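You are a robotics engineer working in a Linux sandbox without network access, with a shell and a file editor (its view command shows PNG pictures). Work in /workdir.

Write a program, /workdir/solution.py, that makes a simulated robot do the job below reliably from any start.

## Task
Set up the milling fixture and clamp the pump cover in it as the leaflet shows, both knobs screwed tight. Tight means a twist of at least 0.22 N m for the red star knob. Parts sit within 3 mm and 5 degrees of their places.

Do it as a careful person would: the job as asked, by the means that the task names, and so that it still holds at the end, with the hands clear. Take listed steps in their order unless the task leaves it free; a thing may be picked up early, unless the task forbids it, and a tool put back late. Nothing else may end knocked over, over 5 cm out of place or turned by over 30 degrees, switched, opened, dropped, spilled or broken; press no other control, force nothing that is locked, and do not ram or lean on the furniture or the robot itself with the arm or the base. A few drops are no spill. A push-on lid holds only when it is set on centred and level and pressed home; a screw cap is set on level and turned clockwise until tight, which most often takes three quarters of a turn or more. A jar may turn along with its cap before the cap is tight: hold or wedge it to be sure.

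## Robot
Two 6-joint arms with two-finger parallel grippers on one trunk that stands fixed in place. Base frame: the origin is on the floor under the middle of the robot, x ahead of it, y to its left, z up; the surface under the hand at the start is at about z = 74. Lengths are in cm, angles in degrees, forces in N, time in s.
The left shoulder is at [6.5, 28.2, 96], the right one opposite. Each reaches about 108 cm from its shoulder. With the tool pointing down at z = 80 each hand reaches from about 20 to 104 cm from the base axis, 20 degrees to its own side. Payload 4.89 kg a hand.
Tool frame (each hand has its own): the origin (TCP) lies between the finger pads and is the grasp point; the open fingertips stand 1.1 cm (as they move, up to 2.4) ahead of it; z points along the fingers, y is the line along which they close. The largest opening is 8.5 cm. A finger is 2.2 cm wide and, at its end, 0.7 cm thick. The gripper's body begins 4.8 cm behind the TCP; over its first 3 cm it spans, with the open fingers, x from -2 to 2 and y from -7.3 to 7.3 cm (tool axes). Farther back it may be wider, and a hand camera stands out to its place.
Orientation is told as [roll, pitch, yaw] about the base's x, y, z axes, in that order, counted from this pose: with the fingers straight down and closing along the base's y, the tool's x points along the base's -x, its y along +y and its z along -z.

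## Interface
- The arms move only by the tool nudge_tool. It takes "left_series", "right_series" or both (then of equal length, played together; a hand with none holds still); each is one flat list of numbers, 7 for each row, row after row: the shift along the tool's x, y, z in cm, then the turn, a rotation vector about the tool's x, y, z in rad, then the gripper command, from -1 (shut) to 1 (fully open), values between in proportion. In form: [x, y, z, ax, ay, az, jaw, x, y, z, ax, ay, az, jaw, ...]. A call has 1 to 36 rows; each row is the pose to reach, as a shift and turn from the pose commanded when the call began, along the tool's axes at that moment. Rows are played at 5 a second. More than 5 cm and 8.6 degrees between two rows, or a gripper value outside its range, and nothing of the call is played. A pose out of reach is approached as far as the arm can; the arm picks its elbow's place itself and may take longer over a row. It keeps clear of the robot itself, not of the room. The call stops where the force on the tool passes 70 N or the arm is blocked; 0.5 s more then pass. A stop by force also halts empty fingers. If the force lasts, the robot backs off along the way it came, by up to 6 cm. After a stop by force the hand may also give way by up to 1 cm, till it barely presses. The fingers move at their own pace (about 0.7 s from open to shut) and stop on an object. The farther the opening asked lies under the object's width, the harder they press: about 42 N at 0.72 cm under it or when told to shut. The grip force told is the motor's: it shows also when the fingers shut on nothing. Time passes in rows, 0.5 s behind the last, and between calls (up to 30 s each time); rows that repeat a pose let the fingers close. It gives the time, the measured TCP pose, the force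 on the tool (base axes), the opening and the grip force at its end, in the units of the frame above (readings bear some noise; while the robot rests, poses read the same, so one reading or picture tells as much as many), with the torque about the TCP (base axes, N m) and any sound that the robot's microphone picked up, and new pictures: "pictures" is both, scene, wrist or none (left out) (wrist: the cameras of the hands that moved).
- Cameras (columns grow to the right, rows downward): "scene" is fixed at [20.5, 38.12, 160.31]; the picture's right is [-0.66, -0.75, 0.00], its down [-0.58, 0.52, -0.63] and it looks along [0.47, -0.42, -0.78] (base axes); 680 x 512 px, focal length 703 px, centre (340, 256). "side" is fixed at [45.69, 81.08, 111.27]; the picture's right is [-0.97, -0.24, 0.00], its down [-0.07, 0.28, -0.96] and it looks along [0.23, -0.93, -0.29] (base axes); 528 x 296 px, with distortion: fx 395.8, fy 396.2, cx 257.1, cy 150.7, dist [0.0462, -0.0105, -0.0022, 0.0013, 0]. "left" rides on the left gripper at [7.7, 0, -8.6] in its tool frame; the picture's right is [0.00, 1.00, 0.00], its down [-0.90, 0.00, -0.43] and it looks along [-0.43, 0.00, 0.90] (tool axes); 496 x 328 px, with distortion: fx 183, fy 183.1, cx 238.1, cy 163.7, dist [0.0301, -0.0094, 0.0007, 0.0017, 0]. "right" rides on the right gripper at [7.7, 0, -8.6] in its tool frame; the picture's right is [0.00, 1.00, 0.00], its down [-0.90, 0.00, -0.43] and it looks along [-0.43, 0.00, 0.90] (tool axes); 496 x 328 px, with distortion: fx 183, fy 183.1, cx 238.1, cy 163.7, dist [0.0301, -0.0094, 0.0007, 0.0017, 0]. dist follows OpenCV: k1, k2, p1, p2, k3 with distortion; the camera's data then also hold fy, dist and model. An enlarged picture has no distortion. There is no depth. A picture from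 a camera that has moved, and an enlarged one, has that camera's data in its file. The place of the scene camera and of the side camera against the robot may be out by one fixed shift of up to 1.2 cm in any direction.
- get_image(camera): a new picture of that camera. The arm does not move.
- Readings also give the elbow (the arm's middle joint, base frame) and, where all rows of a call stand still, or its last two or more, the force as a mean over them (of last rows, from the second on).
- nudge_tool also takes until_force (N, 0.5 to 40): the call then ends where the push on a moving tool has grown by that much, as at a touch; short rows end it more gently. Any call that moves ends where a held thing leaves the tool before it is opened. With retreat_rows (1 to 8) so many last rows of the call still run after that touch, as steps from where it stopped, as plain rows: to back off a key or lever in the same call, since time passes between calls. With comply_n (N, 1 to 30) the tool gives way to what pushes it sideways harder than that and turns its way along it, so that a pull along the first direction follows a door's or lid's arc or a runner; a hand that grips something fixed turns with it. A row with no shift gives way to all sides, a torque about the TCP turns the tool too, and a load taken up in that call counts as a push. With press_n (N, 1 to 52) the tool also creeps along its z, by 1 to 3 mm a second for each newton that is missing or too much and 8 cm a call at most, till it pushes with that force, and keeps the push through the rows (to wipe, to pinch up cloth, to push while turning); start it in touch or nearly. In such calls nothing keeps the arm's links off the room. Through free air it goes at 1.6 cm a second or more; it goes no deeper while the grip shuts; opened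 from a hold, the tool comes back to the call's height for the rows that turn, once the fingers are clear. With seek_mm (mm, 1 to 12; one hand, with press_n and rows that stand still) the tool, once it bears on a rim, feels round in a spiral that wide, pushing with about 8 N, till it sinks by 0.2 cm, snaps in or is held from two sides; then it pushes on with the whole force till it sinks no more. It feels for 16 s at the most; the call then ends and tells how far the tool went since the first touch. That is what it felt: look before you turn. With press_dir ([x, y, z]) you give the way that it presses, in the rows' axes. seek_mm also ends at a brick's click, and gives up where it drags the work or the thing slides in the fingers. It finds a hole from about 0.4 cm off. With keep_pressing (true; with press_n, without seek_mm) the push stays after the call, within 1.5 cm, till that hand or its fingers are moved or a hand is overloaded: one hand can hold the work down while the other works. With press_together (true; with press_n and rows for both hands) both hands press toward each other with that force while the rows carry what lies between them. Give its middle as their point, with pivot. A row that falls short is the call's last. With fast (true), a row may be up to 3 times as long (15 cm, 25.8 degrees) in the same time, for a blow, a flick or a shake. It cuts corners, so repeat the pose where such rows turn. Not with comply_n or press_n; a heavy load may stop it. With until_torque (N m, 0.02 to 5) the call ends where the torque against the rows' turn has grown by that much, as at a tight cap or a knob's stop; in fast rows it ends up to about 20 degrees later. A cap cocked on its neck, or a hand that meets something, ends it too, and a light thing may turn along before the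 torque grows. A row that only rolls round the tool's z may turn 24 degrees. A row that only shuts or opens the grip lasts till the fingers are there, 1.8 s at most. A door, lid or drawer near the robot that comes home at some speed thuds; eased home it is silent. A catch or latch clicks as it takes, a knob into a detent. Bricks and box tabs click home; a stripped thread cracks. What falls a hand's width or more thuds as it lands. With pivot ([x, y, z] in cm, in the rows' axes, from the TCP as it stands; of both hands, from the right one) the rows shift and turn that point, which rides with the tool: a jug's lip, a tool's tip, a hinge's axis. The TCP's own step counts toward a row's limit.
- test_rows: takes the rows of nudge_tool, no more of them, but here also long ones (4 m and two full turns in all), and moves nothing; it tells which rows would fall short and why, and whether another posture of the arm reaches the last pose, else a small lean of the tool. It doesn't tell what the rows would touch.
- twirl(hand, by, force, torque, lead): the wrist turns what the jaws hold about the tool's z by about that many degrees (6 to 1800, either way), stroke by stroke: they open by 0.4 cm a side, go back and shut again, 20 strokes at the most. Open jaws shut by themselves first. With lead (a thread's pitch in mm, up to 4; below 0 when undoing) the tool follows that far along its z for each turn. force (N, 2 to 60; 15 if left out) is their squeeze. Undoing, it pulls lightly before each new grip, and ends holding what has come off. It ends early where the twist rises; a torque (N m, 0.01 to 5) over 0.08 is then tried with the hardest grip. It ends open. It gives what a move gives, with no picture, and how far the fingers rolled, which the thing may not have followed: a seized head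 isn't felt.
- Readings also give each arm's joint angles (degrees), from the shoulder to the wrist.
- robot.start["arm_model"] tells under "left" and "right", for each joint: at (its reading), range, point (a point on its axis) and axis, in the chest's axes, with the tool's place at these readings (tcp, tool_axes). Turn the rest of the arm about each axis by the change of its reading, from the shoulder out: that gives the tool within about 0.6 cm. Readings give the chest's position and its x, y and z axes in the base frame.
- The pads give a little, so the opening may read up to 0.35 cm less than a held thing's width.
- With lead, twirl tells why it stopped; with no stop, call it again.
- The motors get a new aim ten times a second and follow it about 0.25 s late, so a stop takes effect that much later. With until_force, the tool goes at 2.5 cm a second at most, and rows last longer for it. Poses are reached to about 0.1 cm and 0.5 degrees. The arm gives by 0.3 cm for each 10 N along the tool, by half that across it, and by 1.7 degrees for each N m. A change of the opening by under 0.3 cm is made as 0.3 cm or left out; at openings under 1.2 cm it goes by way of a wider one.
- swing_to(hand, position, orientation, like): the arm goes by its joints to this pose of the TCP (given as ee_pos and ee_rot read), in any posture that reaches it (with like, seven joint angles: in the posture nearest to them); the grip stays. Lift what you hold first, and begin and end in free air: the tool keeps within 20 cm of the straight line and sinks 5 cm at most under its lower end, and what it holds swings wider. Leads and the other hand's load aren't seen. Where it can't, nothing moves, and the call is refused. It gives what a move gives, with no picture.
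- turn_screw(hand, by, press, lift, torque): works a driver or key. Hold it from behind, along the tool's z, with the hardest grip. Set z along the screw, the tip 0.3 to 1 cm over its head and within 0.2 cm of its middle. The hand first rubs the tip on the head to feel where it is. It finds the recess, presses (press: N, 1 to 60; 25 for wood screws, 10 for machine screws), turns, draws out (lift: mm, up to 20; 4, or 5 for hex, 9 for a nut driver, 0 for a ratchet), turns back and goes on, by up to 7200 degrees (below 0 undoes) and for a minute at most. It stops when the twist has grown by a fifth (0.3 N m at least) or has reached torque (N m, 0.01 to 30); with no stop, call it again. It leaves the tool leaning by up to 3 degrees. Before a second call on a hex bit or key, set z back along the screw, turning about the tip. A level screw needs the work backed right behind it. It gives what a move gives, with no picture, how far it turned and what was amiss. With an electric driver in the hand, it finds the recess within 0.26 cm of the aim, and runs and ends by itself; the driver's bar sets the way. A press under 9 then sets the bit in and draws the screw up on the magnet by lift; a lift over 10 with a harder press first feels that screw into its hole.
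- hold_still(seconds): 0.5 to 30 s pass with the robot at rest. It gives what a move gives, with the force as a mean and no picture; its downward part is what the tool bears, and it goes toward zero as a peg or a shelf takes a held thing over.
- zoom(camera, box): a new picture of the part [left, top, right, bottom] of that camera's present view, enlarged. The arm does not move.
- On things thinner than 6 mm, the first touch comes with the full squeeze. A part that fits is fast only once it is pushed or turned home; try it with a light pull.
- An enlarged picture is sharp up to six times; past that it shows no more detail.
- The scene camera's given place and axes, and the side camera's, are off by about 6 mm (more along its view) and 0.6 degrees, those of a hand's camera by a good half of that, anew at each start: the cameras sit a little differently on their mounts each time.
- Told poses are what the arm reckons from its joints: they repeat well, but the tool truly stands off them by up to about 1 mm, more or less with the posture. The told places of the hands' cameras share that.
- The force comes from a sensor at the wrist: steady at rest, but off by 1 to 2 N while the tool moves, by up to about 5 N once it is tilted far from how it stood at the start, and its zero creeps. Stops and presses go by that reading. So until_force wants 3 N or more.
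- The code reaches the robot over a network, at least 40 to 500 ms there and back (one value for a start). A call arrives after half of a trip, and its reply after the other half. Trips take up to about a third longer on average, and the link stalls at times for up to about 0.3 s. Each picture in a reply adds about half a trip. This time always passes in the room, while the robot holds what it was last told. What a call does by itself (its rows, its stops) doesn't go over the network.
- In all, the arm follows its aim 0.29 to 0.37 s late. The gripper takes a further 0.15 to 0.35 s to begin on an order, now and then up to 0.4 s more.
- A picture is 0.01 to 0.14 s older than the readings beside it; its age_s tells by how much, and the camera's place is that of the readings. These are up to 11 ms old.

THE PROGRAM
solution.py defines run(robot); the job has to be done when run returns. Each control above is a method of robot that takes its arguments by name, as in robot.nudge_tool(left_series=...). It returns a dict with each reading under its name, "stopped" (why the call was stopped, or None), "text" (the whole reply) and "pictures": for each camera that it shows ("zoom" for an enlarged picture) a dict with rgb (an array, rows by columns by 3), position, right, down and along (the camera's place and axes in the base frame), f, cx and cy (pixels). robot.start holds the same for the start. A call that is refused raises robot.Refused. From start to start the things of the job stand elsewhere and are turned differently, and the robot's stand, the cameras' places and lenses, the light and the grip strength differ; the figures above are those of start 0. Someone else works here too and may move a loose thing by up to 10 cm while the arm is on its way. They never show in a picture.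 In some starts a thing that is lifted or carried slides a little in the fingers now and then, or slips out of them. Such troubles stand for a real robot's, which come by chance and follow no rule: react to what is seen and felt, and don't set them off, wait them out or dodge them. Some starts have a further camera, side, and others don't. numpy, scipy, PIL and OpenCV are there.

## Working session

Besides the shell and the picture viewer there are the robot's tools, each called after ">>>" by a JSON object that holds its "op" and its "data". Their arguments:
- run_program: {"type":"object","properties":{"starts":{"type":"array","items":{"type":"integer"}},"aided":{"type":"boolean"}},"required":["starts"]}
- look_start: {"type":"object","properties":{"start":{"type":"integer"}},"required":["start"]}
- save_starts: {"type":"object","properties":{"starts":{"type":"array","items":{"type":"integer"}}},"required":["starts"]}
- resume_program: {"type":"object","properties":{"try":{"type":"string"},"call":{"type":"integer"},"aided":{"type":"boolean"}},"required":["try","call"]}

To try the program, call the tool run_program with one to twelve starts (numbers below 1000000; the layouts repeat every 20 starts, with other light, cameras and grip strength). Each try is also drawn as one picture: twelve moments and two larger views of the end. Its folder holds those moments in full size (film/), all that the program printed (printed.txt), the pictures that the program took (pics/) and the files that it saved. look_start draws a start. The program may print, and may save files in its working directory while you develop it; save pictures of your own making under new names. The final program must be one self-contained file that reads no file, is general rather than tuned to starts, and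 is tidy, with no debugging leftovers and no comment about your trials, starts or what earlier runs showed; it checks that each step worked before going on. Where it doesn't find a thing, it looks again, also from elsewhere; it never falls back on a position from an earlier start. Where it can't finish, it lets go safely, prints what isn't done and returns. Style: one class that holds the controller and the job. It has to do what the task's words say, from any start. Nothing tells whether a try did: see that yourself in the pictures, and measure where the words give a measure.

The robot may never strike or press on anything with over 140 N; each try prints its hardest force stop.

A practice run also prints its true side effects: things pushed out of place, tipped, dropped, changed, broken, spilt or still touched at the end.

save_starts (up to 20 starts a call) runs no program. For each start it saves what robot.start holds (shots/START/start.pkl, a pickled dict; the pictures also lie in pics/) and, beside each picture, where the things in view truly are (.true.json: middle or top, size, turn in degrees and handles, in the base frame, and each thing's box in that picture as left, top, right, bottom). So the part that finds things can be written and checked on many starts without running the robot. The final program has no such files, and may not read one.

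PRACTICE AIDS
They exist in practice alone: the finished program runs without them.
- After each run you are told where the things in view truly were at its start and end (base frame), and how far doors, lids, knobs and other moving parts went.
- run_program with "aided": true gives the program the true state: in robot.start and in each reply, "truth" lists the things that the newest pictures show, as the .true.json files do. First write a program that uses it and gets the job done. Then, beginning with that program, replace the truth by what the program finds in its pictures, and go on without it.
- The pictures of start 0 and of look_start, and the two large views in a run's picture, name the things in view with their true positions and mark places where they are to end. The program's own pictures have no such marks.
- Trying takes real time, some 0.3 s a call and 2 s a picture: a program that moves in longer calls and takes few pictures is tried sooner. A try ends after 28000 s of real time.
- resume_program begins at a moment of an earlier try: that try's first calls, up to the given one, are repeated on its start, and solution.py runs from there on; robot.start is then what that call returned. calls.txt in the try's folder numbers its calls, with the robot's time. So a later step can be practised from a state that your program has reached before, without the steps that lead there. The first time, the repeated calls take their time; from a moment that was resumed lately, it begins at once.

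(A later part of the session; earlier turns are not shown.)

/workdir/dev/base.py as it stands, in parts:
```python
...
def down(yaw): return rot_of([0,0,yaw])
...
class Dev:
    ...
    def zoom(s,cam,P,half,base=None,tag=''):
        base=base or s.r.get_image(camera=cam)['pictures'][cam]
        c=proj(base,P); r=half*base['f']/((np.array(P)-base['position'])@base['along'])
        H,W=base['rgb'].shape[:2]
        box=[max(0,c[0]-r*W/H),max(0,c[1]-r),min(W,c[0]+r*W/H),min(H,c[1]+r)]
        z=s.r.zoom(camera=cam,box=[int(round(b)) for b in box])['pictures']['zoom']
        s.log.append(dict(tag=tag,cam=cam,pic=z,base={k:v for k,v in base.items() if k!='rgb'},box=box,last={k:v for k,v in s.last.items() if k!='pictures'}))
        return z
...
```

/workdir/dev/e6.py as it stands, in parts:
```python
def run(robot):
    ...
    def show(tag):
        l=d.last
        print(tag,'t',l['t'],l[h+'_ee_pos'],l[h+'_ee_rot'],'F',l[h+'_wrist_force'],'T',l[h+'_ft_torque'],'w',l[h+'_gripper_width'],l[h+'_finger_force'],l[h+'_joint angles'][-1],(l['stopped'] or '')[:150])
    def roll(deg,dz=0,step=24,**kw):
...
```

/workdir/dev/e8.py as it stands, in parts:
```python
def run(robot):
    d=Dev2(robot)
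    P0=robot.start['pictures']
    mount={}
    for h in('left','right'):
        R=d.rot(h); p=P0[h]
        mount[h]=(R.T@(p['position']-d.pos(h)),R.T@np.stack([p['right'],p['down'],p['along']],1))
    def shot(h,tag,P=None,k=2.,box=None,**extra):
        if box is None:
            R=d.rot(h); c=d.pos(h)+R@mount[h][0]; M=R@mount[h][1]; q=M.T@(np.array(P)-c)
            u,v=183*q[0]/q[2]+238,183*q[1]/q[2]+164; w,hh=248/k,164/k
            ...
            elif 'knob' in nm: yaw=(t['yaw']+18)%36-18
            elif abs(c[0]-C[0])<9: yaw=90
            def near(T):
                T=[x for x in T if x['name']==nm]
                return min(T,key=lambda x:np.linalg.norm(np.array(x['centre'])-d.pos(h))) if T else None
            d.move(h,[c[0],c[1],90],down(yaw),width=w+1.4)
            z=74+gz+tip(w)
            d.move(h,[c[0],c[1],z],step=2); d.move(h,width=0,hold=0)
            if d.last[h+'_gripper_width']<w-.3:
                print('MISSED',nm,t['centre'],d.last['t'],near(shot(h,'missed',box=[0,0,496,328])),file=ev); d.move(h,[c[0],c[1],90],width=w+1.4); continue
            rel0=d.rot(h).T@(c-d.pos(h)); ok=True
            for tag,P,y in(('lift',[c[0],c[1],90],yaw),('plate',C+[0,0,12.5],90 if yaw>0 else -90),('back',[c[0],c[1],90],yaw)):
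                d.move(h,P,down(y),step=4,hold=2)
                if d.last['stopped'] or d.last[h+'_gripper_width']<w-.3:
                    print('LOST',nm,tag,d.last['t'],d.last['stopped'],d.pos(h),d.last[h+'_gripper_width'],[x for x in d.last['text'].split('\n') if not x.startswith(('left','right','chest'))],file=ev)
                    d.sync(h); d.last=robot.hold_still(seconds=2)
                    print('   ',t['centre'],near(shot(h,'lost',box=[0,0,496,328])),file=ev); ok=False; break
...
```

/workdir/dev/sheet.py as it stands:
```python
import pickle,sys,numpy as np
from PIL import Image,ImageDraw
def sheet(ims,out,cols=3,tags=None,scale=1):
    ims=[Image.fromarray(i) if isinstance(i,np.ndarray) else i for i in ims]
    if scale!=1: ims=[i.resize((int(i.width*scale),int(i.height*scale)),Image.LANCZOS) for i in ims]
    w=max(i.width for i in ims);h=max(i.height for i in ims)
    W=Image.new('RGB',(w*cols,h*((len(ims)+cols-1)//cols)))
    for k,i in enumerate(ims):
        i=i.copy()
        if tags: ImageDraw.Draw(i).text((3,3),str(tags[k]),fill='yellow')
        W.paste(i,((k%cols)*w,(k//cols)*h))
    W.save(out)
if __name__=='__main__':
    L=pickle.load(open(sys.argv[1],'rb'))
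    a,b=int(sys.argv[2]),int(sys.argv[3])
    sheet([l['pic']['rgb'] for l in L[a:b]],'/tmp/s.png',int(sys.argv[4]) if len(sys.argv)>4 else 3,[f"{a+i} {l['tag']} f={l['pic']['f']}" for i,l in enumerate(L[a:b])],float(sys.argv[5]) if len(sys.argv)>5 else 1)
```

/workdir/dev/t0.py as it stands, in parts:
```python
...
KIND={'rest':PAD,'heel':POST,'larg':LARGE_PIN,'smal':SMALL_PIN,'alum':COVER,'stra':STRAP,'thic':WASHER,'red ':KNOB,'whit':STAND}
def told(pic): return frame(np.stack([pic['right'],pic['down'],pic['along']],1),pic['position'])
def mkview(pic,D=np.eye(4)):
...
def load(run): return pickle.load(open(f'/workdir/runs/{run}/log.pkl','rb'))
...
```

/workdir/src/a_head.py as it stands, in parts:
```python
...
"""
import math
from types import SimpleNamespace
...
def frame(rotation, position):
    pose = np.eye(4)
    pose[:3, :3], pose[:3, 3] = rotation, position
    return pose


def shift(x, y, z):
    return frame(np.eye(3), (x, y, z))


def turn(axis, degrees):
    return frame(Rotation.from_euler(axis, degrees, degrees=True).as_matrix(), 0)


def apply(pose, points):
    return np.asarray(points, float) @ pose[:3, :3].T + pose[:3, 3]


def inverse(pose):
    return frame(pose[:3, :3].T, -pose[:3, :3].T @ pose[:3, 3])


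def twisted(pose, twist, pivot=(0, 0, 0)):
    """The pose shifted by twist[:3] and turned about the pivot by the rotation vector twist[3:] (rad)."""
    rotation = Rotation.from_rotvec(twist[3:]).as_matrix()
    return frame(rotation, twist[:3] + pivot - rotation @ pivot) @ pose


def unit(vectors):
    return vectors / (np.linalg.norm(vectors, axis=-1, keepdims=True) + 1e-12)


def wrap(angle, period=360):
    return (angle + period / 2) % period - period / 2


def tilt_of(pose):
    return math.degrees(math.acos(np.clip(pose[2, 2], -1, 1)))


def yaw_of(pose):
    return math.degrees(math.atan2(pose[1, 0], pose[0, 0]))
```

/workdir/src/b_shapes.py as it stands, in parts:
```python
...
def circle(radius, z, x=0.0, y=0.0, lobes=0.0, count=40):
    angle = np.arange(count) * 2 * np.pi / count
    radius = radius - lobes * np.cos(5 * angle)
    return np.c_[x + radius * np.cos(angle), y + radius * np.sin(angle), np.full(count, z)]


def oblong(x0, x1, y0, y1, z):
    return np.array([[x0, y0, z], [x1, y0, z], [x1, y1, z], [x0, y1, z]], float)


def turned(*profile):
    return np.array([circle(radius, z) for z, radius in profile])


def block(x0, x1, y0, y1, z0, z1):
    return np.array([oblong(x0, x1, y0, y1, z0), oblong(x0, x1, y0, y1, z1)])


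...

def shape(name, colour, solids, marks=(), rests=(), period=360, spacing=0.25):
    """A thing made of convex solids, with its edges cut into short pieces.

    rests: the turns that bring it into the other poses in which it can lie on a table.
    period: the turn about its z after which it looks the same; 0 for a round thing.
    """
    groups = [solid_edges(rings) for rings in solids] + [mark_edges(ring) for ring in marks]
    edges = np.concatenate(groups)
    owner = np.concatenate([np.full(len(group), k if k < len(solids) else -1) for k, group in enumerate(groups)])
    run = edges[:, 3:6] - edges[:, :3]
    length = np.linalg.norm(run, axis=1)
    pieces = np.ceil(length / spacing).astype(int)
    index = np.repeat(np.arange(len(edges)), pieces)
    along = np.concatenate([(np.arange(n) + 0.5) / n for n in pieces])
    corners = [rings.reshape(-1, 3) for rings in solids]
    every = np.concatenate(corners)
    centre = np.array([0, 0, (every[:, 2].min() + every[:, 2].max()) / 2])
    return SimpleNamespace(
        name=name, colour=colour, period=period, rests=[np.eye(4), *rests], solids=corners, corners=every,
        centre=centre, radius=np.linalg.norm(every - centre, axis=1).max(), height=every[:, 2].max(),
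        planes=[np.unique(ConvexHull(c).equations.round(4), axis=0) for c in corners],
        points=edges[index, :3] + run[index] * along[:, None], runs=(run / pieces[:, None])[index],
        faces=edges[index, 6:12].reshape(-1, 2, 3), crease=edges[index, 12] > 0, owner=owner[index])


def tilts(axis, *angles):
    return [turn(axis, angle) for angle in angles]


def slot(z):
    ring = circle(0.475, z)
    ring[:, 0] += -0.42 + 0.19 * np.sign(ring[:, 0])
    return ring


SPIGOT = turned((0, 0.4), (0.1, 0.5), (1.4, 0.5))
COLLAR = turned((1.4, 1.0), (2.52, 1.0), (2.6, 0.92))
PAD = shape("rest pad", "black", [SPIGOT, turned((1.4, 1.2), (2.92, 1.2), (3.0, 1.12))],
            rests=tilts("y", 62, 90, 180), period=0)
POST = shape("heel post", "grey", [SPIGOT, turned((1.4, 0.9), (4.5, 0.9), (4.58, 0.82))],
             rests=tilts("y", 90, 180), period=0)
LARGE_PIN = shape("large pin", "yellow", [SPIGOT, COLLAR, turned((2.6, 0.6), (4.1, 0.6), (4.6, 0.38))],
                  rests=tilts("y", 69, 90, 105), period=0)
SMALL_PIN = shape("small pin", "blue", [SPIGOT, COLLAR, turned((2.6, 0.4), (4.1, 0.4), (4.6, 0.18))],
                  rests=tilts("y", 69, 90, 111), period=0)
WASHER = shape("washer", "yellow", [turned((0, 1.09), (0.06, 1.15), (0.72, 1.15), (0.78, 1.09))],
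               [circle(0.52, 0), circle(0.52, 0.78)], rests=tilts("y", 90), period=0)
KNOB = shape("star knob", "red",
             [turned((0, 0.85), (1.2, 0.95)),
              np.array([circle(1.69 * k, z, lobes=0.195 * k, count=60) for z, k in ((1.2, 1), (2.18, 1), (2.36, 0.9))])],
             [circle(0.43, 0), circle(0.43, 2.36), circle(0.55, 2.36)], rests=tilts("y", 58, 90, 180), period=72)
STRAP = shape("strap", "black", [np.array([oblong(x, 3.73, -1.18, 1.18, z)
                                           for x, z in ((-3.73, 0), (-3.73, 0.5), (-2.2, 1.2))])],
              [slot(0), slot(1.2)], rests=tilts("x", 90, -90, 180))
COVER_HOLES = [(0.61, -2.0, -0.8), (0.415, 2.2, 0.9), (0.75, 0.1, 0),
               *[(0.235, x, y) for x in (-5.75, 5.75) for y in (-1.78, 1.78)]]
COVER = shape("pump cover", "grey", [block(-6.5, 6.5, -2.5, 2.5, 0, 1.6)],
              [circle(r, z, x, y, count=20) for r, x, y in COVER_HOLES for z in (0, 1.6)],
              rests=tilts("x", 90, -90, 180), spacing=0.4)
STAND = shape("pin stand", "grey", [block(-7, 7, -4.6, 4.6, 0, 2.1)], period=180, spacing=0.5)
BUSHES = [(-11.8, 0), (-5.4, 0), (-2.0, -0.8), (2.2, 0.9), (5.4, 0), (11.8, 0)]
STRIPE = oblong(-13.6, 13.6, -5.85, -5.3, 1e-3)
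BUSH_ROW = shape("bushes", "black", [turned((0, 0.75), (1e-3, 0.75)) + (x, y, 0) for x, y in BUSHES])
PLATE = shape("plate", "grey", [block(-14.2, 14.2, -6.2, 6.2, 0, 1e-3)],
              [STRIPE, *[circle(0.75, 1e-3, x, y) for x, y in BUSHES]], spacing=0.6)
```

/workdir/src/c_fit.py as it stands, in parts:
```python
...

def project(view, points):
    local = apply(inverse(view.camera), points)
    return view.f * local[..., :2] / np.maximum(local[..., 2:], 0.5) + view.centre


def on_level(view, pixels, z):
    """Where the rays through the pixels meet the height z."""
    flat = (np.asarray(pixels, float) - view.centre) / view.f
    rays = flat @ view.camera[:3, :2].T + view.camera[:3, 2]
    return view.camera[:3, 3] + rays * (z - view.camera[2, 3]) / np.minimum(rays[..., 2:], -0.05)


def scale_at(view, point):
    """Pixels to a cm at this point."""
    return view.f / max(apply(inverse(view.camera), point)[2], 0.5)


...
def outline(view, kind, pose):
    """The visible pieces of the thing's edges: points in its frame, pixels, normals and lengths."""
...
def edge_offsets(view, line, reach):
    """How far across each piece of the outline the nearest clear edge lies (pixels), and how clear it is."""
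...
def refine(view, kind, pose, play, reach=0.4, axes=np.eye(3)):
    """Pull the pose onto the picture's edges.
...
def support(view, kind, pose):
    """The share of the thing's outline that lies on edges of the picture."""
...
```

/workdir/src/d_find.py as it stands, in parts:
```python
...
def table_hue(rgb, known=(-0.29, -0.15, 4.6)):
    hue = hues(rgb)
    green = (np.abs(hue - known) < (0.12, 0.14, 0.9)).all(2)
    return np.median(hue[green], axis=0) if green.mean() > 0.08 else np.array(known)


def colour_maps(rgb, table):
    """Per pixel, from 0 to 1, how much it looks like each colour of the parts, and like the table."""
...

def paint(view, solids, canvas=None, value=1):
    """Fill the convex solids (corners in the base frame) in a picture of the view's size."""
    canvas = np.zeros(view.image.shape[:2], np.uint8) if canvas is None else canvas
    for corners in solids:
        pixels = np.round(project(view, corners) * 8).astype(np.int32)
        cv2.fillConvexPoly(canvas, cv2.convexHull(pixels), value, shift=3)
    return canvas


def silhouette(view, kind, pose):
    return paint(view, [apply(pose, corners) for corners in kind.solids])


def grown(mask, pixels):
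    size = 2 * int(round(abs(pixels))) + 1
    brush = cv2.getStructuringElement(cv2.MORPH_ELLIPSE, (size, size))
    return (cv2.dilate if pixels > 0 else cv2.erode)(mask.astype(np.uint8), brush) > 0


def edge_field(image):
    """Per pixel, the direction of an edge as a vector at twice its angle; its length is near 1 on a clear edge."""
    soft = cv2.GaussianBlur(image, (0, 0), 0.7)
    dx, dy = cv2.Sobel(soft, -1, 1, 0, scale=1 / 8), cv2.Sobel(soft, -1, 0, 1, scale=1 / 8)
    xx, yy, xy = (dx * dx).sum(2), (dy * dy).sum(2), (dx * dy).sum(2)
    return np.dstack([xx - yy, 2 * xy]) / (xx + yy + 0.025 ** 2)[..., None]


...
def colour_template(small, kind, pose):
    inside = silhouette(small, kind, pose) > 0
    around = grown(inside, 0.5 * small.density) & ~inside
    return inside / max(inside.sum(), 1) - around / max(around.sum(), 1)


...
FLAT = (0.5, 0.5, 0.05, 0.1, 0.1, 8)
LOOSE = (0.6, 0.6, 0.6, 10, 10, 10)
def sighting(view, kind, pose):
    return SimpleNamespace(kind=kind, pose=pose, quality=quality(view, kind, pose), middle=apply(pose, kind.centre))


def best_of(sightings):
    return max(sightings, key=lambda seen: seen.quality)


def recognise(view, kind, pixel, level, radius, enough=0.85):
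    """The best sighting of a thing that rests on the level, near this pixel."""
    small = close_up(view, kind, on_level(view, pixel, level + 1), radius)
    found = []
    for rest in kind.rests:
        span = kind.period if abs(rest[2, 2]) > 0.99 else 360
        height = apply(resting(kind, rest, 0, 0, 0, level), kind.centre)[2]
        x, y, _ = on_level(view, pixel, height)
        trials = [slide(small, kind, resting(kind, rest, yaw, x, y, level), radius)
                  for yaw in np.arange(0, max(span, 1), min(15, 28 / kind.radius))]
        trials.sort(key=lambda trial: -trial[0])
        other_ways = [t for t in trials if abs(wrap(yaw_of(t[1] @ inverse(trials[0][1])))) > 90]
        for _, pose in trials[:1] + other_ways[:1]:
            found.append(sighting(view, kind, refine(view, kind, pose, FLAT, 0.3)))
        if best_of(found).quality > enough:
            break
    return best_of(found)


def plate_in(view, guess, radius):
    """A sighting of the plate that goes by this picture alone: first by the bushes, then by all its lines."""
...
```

View /tmp/s.png

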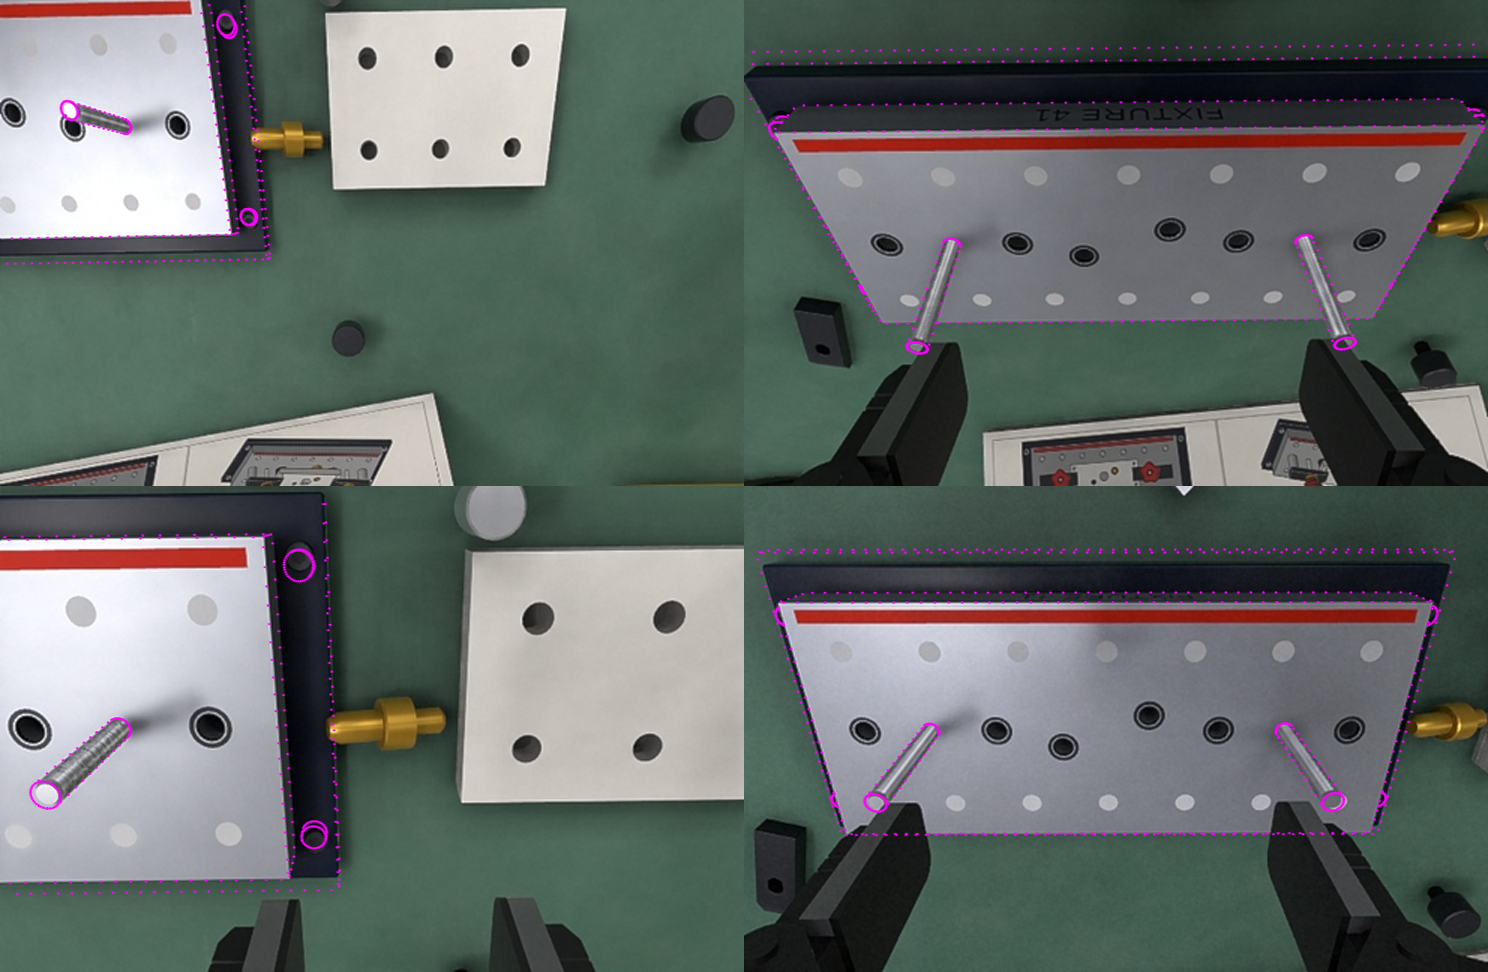

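```bash
cd /workdir; python3 - <<'EOF'
s=open('src/b_shapes.py').read()
a=s.index('def shape('); b=s.index('    groups = [solid_edges')
s=s[:a]+'''def shape(name, colour, solids, marks=(), rests=(), period=360, spacing=0.25, **more):
    """A thing made of convex solids, with its edges cut into short pieces.

    rests: the turns that bring it into the other poses in which it can lie on a table.
    period: the turn about its z after which it looks the same; 0 for a round thing.
    area: the least and the most that it shows of its colour from above (cm2).
    width, grip, inset: how wide it is between the fingers, where (x, z) they take it, and how far
    their tips go past that place.
    """
'''+s[b:]
s=s.replace("crease=edges[index, 12] > 0, owner=owner[index])","crease=edges[index, 12] > 0, owner=owner[index], **more)")
a=s.index('PAD = '); b=s.index('BUSHES = ')
s=s[:a]+'''PAD = shape("rest pad", "black", [SPIGOT, turned((1.4, 1.2), (2.92, 1.2), (3.0, 1.12))],
            rests=tilts("y", 62, 90, 180), period=0, area=(2.3, 18), width=2.4, grip=(0, 2.2), inset=0.62)
POST = shape("heel post", "grey", [SPIGOT, turned((1.4, 0.9), (4.5, 0.9), (4.58, 0.82))],
             rests=tilts("y", 90, 180), period=0, area=(0.7, 18), width=1.8, grip=(0, 3.0), inset=1.2)
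LARGE_PIN = shape("large pin", "yellow", [SPIGOT, COLLAR, turned((2.6, 0.6), (4.1, 0.6), (4.6, 0.38))],
                  rests=tilts("y", 69, 90, 105), period=0, area=(1, 15), width=2.0, grip=(0, 2.0), inset=0.45)
SMALL_PIN = shape("small pin", "blue", [SPIGOT, COLLAR, turned((2.6, 0.4), (4.1, 0.4), (4.6, 0.18))],
                  rests=tilts("y", 69, 90, 111), period=0, area=(1, 15), width=2.0, grip=(0, 2.0), inset=0.45)
WASHER = shape("washer", "yellow", [turned((0, 1.09), (0.06, 1.15), (0.72, 1.15), (0.78, 1.09))],
               [circle(0.52, 0), circle(0.52, 0.78)], rests=tilts("y", 90), period=0,
               area=(1, 15), width=2.3, grip=(0, 0.4), inset=0.27)
STAR = np.array([circle(1.69 * k, z, lobes=0.195 * k, count=60) for z, k in ((1.2, 1), (2.18, 1), (2.36, 0.9))])
KNOB = shape("star knob", "red", [turned((0, 0.85), (1.2, 0.95)), STAR],
             [circle(0.43, 0), circle(0.43, 2.36), circle(0.55, 2.36)], rests=tilts("y", 58, 90, 180), period=72,
             area=(2.5, 30), width=3.45, grip=(0, 1.75), inset=0.95)
BEVELLED = np.array([oblong(x, 3.73, -1.18, 1.18, z) for x, z in ((-3.73, 0), (-3.73, 0.5), (-2.2, 1.2))])
STRAP = shape("strap", "black", [BEVELLED], [slot(0), slot(1.2)], rests=tilts("x", 90, -90, 180),
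              area=(6, 50), width=2.4, grip=(-0.4, 0.6), inset=0.42)
COVER_HOLES = [(0.61, -2.0, -0.8), (0.415, 2.2, 0.9), (0.75, 0.1, 0),
               *[(0.235, x, y) for x in (-5.75, 5.75) for y in (-1.78, 1.78)]]
COVER = shape("pump cover", "grey", [block(-6.5, 6.5, -2.5, 2.5, 0, 1.6)],
              [circle(r, z, x, y, count=20) for r, x, y in COVER_HOLES for z in (0, 1.6)],
              rests=tilts("x", 90, -90, 180), spacing=0.4, area=(20, 110), width=5.0, grip=(0, 0.8), inset=0.6)
STAND = shape("pin stand", "grey", [block(-7, 7, -4.6, 4.6, 0, 2.1)], period=180, spacing=0.5, area=(70, 250))
LUMP = shape("unknown thing", "grey", [turned((0, 1.8), (4.0, 1.8))], period=0)
KINDS = (STAND, COVER, STRAP, KNOB, PAD, POST, WASHER, LARGE_PIN, SMALL_PIN)

PLATE_HEIGHT, STUD_HEIGHT, STUD = 3.4, 6.05, 8.6
'''+s[b:]
s=s.rstrip('\n')+'''
FIXTURE = shape("fixture", "black",
                [block(-16, 16, -7.6, 7.6, -PLATE_HEIGHT, -2.2), block(-14.2, 14.2, -6.2, 6.2, -2.2, 0),
                 *[block(x - 0.4, x + 0.4, -0.4, 0.4, 0, STUD_HEIGHT) for x in (-STUD, STUD)],
                 *[block(x - 0.5, x + 0.5, y - 0.5, y + 0.5, -2.2, -1.7) for x in (-15.1, 15.1) for y in (-5.2, 5.2)]])


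def step(kind, x, y, z, lead_in, yaw=0):
    """A part's seat on the plate, and how far above it the part meets its hole, pins or stud."""
    return SimpleNamespace(kind=kind, seat=shift(x, y, z) @ turn("z", yaw), lead_in=lead_in,
                           name=f"{kind.name} ({'middle' if x == 0 else 'left' if x < 0 else 'right'})")


LEAFLET = (
    step(PAD, *BUSHES[1], -1.4, 1.4), step(PAD, *BUSHES[4], -1.4, 1.4),
    step(LARGE_PIN, *BUSHES[2], -1.4, 1.4), step(SMALL_PIN, *BUSHES[3], -1.4, 1.4),
    step(COVER, 0, 0, 1.6, 1.6),
    step(POST, *BUSHES[0], -1.4, 1.4), step(POST, *BUSHES[5], -1.4, 1.4),
    step(STRAP, -STUD - 0.4, 0, 3.2, 2.85, 180), step(STRAP, STUD + 0.4, 0, 3.2, 2.85),
    step(WASHER, -STUD, 0, 4.4, 1.65), step(WASHER, STUD, 0, 4.4, 1.65),
    step(KNOB, -STUD, 0, 5.2, 0.85), step(KNOB, STUD, 0, 5.2, 0.85),
)


'''
open('src/b_shapes.py','w').write(s)

s=open('src/d_find.py').read()
s=s.replace('''def recognise(view, kind, pixel, level, radius, enough=0.85):
    """The best sighting of a thing that rests on the level, near this pixel."""''','''def recognise(view, kind, pixel, level, radius):
    """The best sighting of a thing that rests on the level, near this pixel."""''')
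s=s.replace("if best_of(found).quality > enough:","if best_of(found).quality > 0.8:")
s=s.replace('''    return max(sightings, key=lambda seen: seen.quality)''','''    """The sighting that suits best; an upright one wins a near tie."""
    return max(sightings, key=lambda seen: seen.quality + 0.04 * (seen.pose[2, 2] > 0.999))''')
s=s.replace('''def silhouette(view, kind, pose):
    return paint(view, [apply(pose, corners) for corners in kind.solids])''','''def silhouette(view, kind, pose):
    return paint(view, [apply(pose, corners) for corners in kind.solids]) > 0''').replace("inside = silhouette(small, kind, pose) > 0","inside = silhouette(small, kind, pose)")
s=s.replace('''def paint(view, solids, canvas=None, value=1):
    """Fill the convex solids (corners in the base frame) in a picture of the view's size."""
    canvas = np.zeros(view.image.shape[:2], np.uint8) if canvas is None else canvas
''','''def paint(view, solids):
    """The pixels that the convex solids (corners in the base frame) cover."""
    canvas = np.zeros(view.image.shape[:2], np.uint8)
''').replace('''cv2.convexHull(pixels), value, shift=3)
    return canvas''','''cv2.convexHull(pixels), 1, shift=3)
    return canvas > 0''').replace("for corners in kind.solids]) > 0","for corners in kind.solids])")
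s+='''def stripe_in(view, z):
    """The plate's pose as far as its red stripe tells it, or None."""
    red = (view.colours["red"] > 0.3) & ~view.fingers
    count, labels = cv2.connectedComponents(grown(red, 1).astype(np.uint8))
    for label in range(1, count):
        points = on_level(view, np.argwhere((labels == label) & red)[:, ::-1], z)[:, :2]
        middle, size, angle = cv2.minAreaRect(points.astype(np.float32))
        if 23 < max(size) < 32 and min(size) < 2:
            angle += 90 * (size[0] < size[1])
            ways = [plate_in(view, shift(*middle, z) @ turn("z", angle + flip) @ shift(*-STRIPE.mean(0)), 2)
                    for flip in (0, 180)]
            pose = max(ways, key=lambda seen: seen.quality).pose
            if support(view, PLATE, pose) > 0.6:
                return shift(*on_level(view, project(view, pose[:3, 3]), z)) @ turn("z", yaw_of(pose))
    return None


def fit_camera(views, plate):
    """The camera's error on its mount and the plate's pose that best explain the views, and the misfit (pixels)."""
    matches = []
    for view, pose in views:
        line = outline(view, PLATE, pose)
        offset, clear = edge_offsets(view, line, 2.5)
        matches.append((view, line, line.pixels + offset[:, None] * line.normals, clear))

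    def solution(x):
        return twisted(np.eye(4), x[:6]), twisted(plate, x[6:] * (1, 1, 1, 0, 0, 1), plate[:3, 3])

    def misfit(x):
        error, pose = solution(x)
        return np.concatenate([
            ((project(view, apply(pose, line.points), view.camera @ error) - found) * line.normals).sum(1) * clear
            for view, line, found, clear in matches] + [x[9:11]])

    result = least_squares(misfit, np.zeros(12), loss="soft_l1", f_scale=0.5, x_scale="jac")
    return *solution(result.x), float(np.median(np.abs(result.fun)))


def patches(mask, least):
    """The connected patches of a mask that have at least so many pixels, the largest first."""
    count, labels, stats, _ = cv2.connectedComponentsWithStats(mask.astype(np.uint8), connectivity=4)
    areas = stats[:, cv2.CC_STAT_AREA]
    return [labels == label for label in sorted(range(1, count), key=lambda k: -areas[k]) if areas[label] >= least]


'''
open('src/d_find.py','w').write(s)
s=open('src/c_fit.py').read()
s=s.replace('''def project(view, points):
    local = apply(inverse(view.camera), points)''','''def project(view, points, camera=None):
    local = apply(inverse(view.camera if camera is None else camera), points)''')
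open('src/c_fit.py','w').write(s)
EOF
cat > src/e_room.py <<'EOF'
# ---------------------------------------------------------------- the hand and the room round it

HANDS = {"left": 1, "right": -1}
DOWN = np.diag([-1.0, 1.0, -1.0, 1.0])
HAND_BOXES = np.array([(-2, 2, -7.3, 7.3, -9.9, -4.3), (-5.3, 3.8, -3.8, 3.8, -20, -8.2),
                       (3.8, 8.7, -1.4, 1.4, -11.6, -8.2), (8.7, 9.7, -1.4, 1.4, -11.6, -9.2)])
MAP_CORNER, MAP_CELL, MAP_SIZE = np.array([10.0, -85.0]), 0.2, (600, 850)
GAPS = (0.15, 0.4, 0.8, 1.5)
STEEPEST = 55


def tool_pose(position, angles):
    """The tool's pose from its position and its roll, pitch and yaw."""
    return frame(Rotation.from_euler("xyz", angles, degrees=True).as_matrix(), position) @ DOWN


def bearing(hand, position):
    """The direction from the shoulder to this place; the wrist's range lies evenly about it."""
    return math.degrees(math.atan2(position[1] - 28.2 * HANDS[hand], position[0] - 6.5))


def tool_angles(hand, tool):
    """Roll, pitch and yaw, with the yaw in the wrist's range."""
    roll, pitch, yaw = Rotation.from_matrix((tool @ DOWN)[:3, :3]).as_euler("xyz", degrees=True)
    middle = bearing(hand, tool[:3, 3])
    return np.array([roll, pitch, middle + wrap(yaw - middle)])


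def wrist_turn(hand, tool):
    return abs(tool_angles(hand, tool)[2] - bearing(hand, tool[:3, 3]))


def lean_of(tool):
    return 180 - tilt_of(tool)


def line_of(hand, start, goal, stride):
    """Poses from the start to the goal, a row apart."""
    a, b = (np.r_[pose[:3, 3], tool_angles(hand, pose)] for pose in (start, goal))
    count = math.ceil(max(np.linalg.norm((b - a)[:3]) / stride, np.abs(b - a)[3:].sum() / 8, 1))
    return [tool_pose(between[:3], between[3:]) for between in np.linspace(a, b, count + 1)[1:]]


def fingertip(opening):
    """How far the fingertips stand ahead of the TCP."""
    return float(np.interp(opening, (0, 1.8, 2.4, 3.5, 5, 6, 8.5), (2.38, 2.42, 2.38, 2.28, 2.05, 1.87, 1.08)))


def finger_boxes(opening):
    """Rows of (x0, x1, y0, y1, z0, z1) in the tool's frame: tip, finger and knuckle, of each side."""
    y, z = opening / 2, fingertip(opening)
    side = np.array([(-1.1, 1.1, y, y + 0.7, z - 0.65, z), (-1.1, 1.1, y, y + 1.35, z - 4.2, z - 0.65),
                     (-1.45, 1.45, y + 0.1, y + 3.4, -4.8, z - 4.0)])
    return np.r_[side, side[:, [0, 1, 3, 2, 4, 5]] * (1, 1, -1, -1, 1, 1)]


def box_points(box, spacing):
    """Points all over the faces of a box."""
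    bounds = np.reshape(box, (3, 2))
    grid = np.meshgrid(*[np.linspace(a, b, math.ceil((b - a) / spacing) + 1) for a, b in bounds])
    points = np.stack(grid, -1).reshape(-1, 3)
    return points[(points[:, :, None] == bounds).any((1, 2))]


@functools.lru_cache(maxsize=None)
def gripper_points(opening):
    return np.concatenate([box_points(box, 0.55) for box in finger_boxes(opening)]
                          + [box_points(box, 1.0) for box in HAND_BOXES])


def arm_points(hand, tool, opening):
    """Points on the gripper and the wrist; all but the fingers' are lowered, for a margin."""
    local = gripper_points(round(opening, 1))
    gripper = apply(tool, local) - np.outer(local[:, 2] < -2.5, (0, 0, 0.5))
    wrist = apply(tool, (0, 0, -24.2))
    across = turn("z", bearing(hand, wrist))[:3, 1]
    inner = wrist + 10 * unit(np.cross(across, tool[:3, 2]))
    middles = np.array([wrist, inner, inner + 6 * HANDS[hand] * across, inner + 13 * HANDS[hand] * across])
    return np.r_[gripper, (middles[:, None] + np.r_[circle(6, -3, count=24), circle(3, -6, count=12)]).reshape(-1, 3)]


def cells(points):
    index = np.round((points[..., :2] - MAP_CORNER) / MAP_CELL).astype(int)
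    return np.clip(index[..., 0], 0, MAP_SIZE[0] - 1), np.clip(index[..., 1], 0, MAP_SIZE[1] - 1)


def height_map(ground, things):
    """The ground with each (kind, pose) on it; a solid counts up to its top all over its footprint."""
    heights = ground.copy()
    solids = [apply(pose, corners) for kind, pose in things for corners in kind.solids]
    for corners in sorted(solids, key=lambda c: c[:, 2].max()):
        footprint = cv2.convexHull(np.stack(cells(corners)[::-1], 1).astype(np.int32))
        cv2.fillConvexPoly(heights, footprint, float(corners[:, 2].max()))
    return np.maximum(heights, ground)


def widened(heights, gap):
    size = 2 * math.ceil(gap / MAP_CELL) + 1
    return cv2.dilate(heights, cv2.getStructuringElement(cv2.MORPH_ELLIPSE, (size, size)))


def clearance(room, points):
    """The widest of GAPS that the points keep sideways from all that reaches their height, or 0."""
    index = cells(points)
    return max((gap for gap in GAPS if (points[:, 2] - room[gap][index]).min() > 0.06), default=0)


def hold_on(kind, spin, lean, inset, aside=0.0, along=0.0):
    """A part's pose in the tool's frame. The fingers close square to its z, leaning about that line."""
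    x, z = kind.grip
    return inverse(shift(x + along, 0, z) @ turn("z", spin) @ turn("y", lean) @ DOWN
                   @ shift(-aside, 0, inset - fingertip(kind.width)))


def level_spin(kind, pose):
    """For a round thing, the spin at which the fingers close along a level line."""
    return 0 if kind.period else math.degrees(math.atan2(pose[2, 1], pose[2, 0]))


def straight_holds(kind, pose):
    """(hold, cost) for the grips in which a part can go straight onto the fixture."""
    spins = {0: range(0, 360, 15), 72: range(18, 378, 36), 360: (0, 180)}[kind.period]
    places = (0, 1.2, -1.2, 2.2) if kind.period == 360 else (0,)
    for spin, along, less, lean in itertools.product(spins, places, (0, 0.2), (0, 12, -12)):
        if kind.inset - less > 0.2 and (lean == 0 or kind.grip[1] > 1):
            hold = hold_on(kind, spin + level_spin(kind, pose), lean, kind.inset - less - abs(lean) / 50, 0, along)
            yield hold, 0.2 * abs(along) + 2 * less + abs(lean) / 20


def turning_holds(kind, pose):
    """(hold, cost) for the grips in which a fallen part can be moved or turned."""
    spins = {0: range(0, 360, 30), 72: range(0, 360, 18), 360: (0, 180)}[kind.period]
    for spin, lean in itertools.product(spins, range(-180, 180, 5)):
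        tool = pose @ turn("z", spin + level_spin(kind, pose)) @ turn("y", lean) @ DOWN
        if lean_of(tool) < STEEPEST + 1 and abs(tool[2, 1]) < 0.25:
            for inset, aside in itertools.product((0.3, 0.55, 0.8), (0, 0.6, -0.6)):
                hold = hold_on(kind, spin + level_spin(kind, pose), lean, inset, aside)
                yield hold, 0.6 * (0.8 - inset) + 0.2 * abs(aside) + 3 * abs(tool[2, 1])


def laid_down(kind, hold, tilt):
    """The tool's pose that sets a held part down at the origin with this tilt, or None if the hand is in the way."""
    lean = math.degrees(math.atan2(hold[0, 2], -hold[2, 2]))
    pitch = min((wrap(lean - tilt), wrap(lean + tilt)), key=abs)
    if abs(pitch) > STEEPEST + 3:
        return None
    tool = tool_pose(0, (0, pitch, 0))
    tool = shift(*-apply(tool @ hold, kind.centre)[:2], -apply(tool @ hold, kind.corners)[:, 2].min()) @ tool
    local = gripper_points(kind.width)
    sunk = 0.12 - (apply(tool, local)[:, 2] - 0.8 * (local[:, 2] < -2.5)).min()
    may_fall = 1.2 if kind.height < 2 else 0.6 if tilt == 90 else 0
    return shift(0, 0, max(sunk, 0)) @ tool if sunk <= may_fall else None


EOF
sed -i 's/^import math$/import functools\nimport itertools\nimport math/' src/a_head.py
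cat > src/f_job.py <<'EOF'
# ---------------------------------------------------------------- the controller and the job

class FixtureJob:
    """Works through the leaflet with one hand at a time. A try that goes wrong raises RuntimeError."""

    TRIES = 12
    TIGHT = 0.42
    PITCH = 0.125

    def __init__(self, robot):
        self.robot, self.state = robot, robot.start
        pictures = robot.start["pictures"]
        self.lens = {hand: pictures[hand] for hand in HANDS}
        self.hue = {hand: table_hue(pictures[hand]["rgb"]) for hand in HANDS}
        self.mount = {hand: inverse(self.tool(hand)) @ self.told_camera(pictures[hand]) for hand in HANDS}
        self.mount_error = {hand: np.eye(4) for hand in HANDS}
        self.aim = {hand: self.tool(hand) for hand in HANDS}
        self.readings = {hand: 1 for hand in HANDS}
        self.opening = {hand: 8.5 for hand in HANDS}
        self.hand = "left"
        self.held = None
        self.table = 74.0
        self.plates = {}
        self.green = np.zeros(MAP_SIZE, bool)
        self.ground = np.full(MAP_SIZE, self.table, np.float32)
        self.loose, self.fitted = [], []

    # ------------------------------------------------------------ moving

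    @property
    def plate(self):
        """The plate's pose as the working arm reckons it."""
        return self.plates.get(self.hand, next(iter(self.plates.values())))

    def reading(self, name):
        return np.array(self.state[f"{self.hand}_{name}"], float)

    def tool(self, hand=None):
        hand = hand or self.hand
        return tool_pose(self.state[f"{hand}_ee_pos"], self.state[f"{hand}_ee_rot"])

    def series(self, poses):
        """The poses as rows for the working hand."""
        rows, before = [], np.zeros(3)
        for pose in poses:
            change = inverse(self.aim[self.hand]) @ pose
            vector = Rotation.from_matrix(change[:3, :3]).as_rotvec()
            before = min(vector, vector - 2 * np.pi * unit(vector), key=lambda v: np.linalg.norm(v - before))
            rows += [*change[:3, 3], *before, self.opening[self.hand] / 4.25 - 1]
        return {f"{self.hand}_series": [float(value) for value in rows]}

    def play(self, poses, settle=2, **stops):
        """Go through the poses; tells whether one of the stops ended the move."""
        poses = [*poses, *[poses[-1]] * settle]
        for first in range(0, len(poses), 36):
            rows = poses[first:first + 36]
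            self.state = self.robot.nudge_tool(**self.series(rows), **stops)
            stopped = self.state["stopped"]
            miss = self.follow_aim(rows[-1], bool(stopped) or "press_n" in stops)
            if self.held and self.reading("gripper_width") < self.held.width - 0.6:
                raise RuntimeError(f"the {self.held.name} slipped out of the fingers")
            if not stops and (stopped or miss > 1.5):
                raise RuntimeError(f"the {self.hand} arm did not get through: {stopped}")
            if stopped:
                return True
        return False

    def follow_aim(self, goal, touched):
        """Keep track of the commanded pose, which rows count from; tells how far the tool is from the goal."""
        hand, reached = self.hand, self.tool()
        offset = np.r_[reached[:3, 3] - goal[:3, 3], Rotation.from_matrix((reached @ inverse(goal))[:3, :3]).as_rotvec()]
        if touched or np.linalg.norm(offset[:3]) > 0.15 or np.linalg.norm(offset[3:]) > 0.015:
            self.aim[hand], self.readings[hand] = reached, 0 if touched else 1
        elif np.abs(goal - self.aim[hand]).max() > 0.3:
            self.readings[hand] = min(self.readings[hand] + 1, 6)
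            self.aim[hand] = twisted(goal, offset / self.readings[hand], goal[:3, 3])
        else:
            self.aim[hand] = goal
        return np.linalg.norm(offset[:3])

    def move(self, goal, stride=4.0, **more):
        return self.play(line_of(self.hand, self.aim[self.hand], goal, stride), **more)

    def rise(self, by, stride=2.0, **more):
        return self.move(shift(0, 0, by) @ self.aim[self.hand], stride, **more)

    def fingers(self, opening):
        self.opening[self.hand] = opening
        self.play([self.aim[self.hand]], settle=1)

    def route(self, goal, room, hold=None):
        """A way to the goal: straight up, across with the hand and its load clear of everything, and down."""
        start = self.aim[self.hand]
        opening = self.held.width if self.held else self.opening[self.hand]
        across = [start, *line_of(self.hand, start, goal, 2.0 if self.held else 3.0)]
        levels = []
        for pose in across:
            points = arm_points(self.hand, pose, opening)
            if hold is not None:
                points = np.r_[points, apply(pose @ hold, self.held.points)]
            below = np.maximum(room[GAPS[-1]][cells(points)], self.table + 4)
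            levels.append(pose[2, 3] + max((below + 1.3 - points[:, 2]).max(), 0))
        levels = maximum_filter1d(levels, 5)
        levels = np.minimum(np.maximum.accumulate(levels), np.maximum.accumulate(levels[::-1])[::-1])
        corners = [shift(0, 0, level - pose[2, 3]) @ pose for level, pose in zip(levels, across)]
        corners = [start, corners[0], *corners, corners[-1], goal]
        return [pose for a, b in zip(corners, corners[1:]) for pose in line_of(self.hand, a, b, 3.6)]

    def reaches(self, *goals):
        poses = [self.aim[self.hand]]
        for goal in goals:
            way = line_of(self.hand, poses[-1], goal, 10)
            poses += way[::-1][::6][::-1]
        return "fall short" not in self.robot.test_rows(**self.series(poses[1:]))["text"]

    def travel(self, goal, hold=None):
        self.play(self.route(goal, self.room(), hold))

    def park(self):
        self.opening[self.hand] = 8.5
        self.travel(tool_pose((min(self.plate[0, 3] - 12, 50), 46 * HANDS[self.hand], self.table + 30), (0, 0, 0)))

    def use(self, hand):
        if hand != self.hand:
            self.park()
            self.hand = hand

    # ------------------------------------------------------------ seeing

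    @staticmethod
    def told_camera(picture):
        return frame(np.stack([picture["right"], picture["down"], picture["along"]], 1), picture["position"])

    def fixed_things(self):
        if not self.plates:
            return []
        return [(FIXTURE, self.plate), *[(done.kind, self.plate @ done.seat) for done in self.fitted]]

    def room(self, without=None):
        """Height maps of all that is known, each widened by one of GAPS."""
        things = self.fixed_things() + [(seen.kind, seen.pose) for seen in self.loose if seen is not without]
        heights = height_map(self.ground, things)
        return {gap: widened(heights, gap) for gap in GAPS}

    def look(self, point=None, span=None):
        """A view from the working hand: all of it, or so many cm from top to bottom round a point."""
        hand, lens = self.hand, self.lens[self.hand]
        size = np.array(lens["rgb"].shape[1::-1])
        box = (0, 0, *size)
        if point is not None:
            local = apply(inverse(self.tool() @ self.mount[hand] @ self.mount_error[hand]), point)
            half = size / 2 * np.clip(span * lens["f"] / local[2] / size[1], 1 / 5, 1)
            middle = np.clip(lens["f"] * local[:2] / local[2] + (lens["cx"], lens["cy"]), half, size - half)
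            box = (*middle - half, *middle + half)
        return self.view_of(self.robot.zoom(camera=hand, box=[int(round(edge)) for edge in box])["pictures"]["zoom"])

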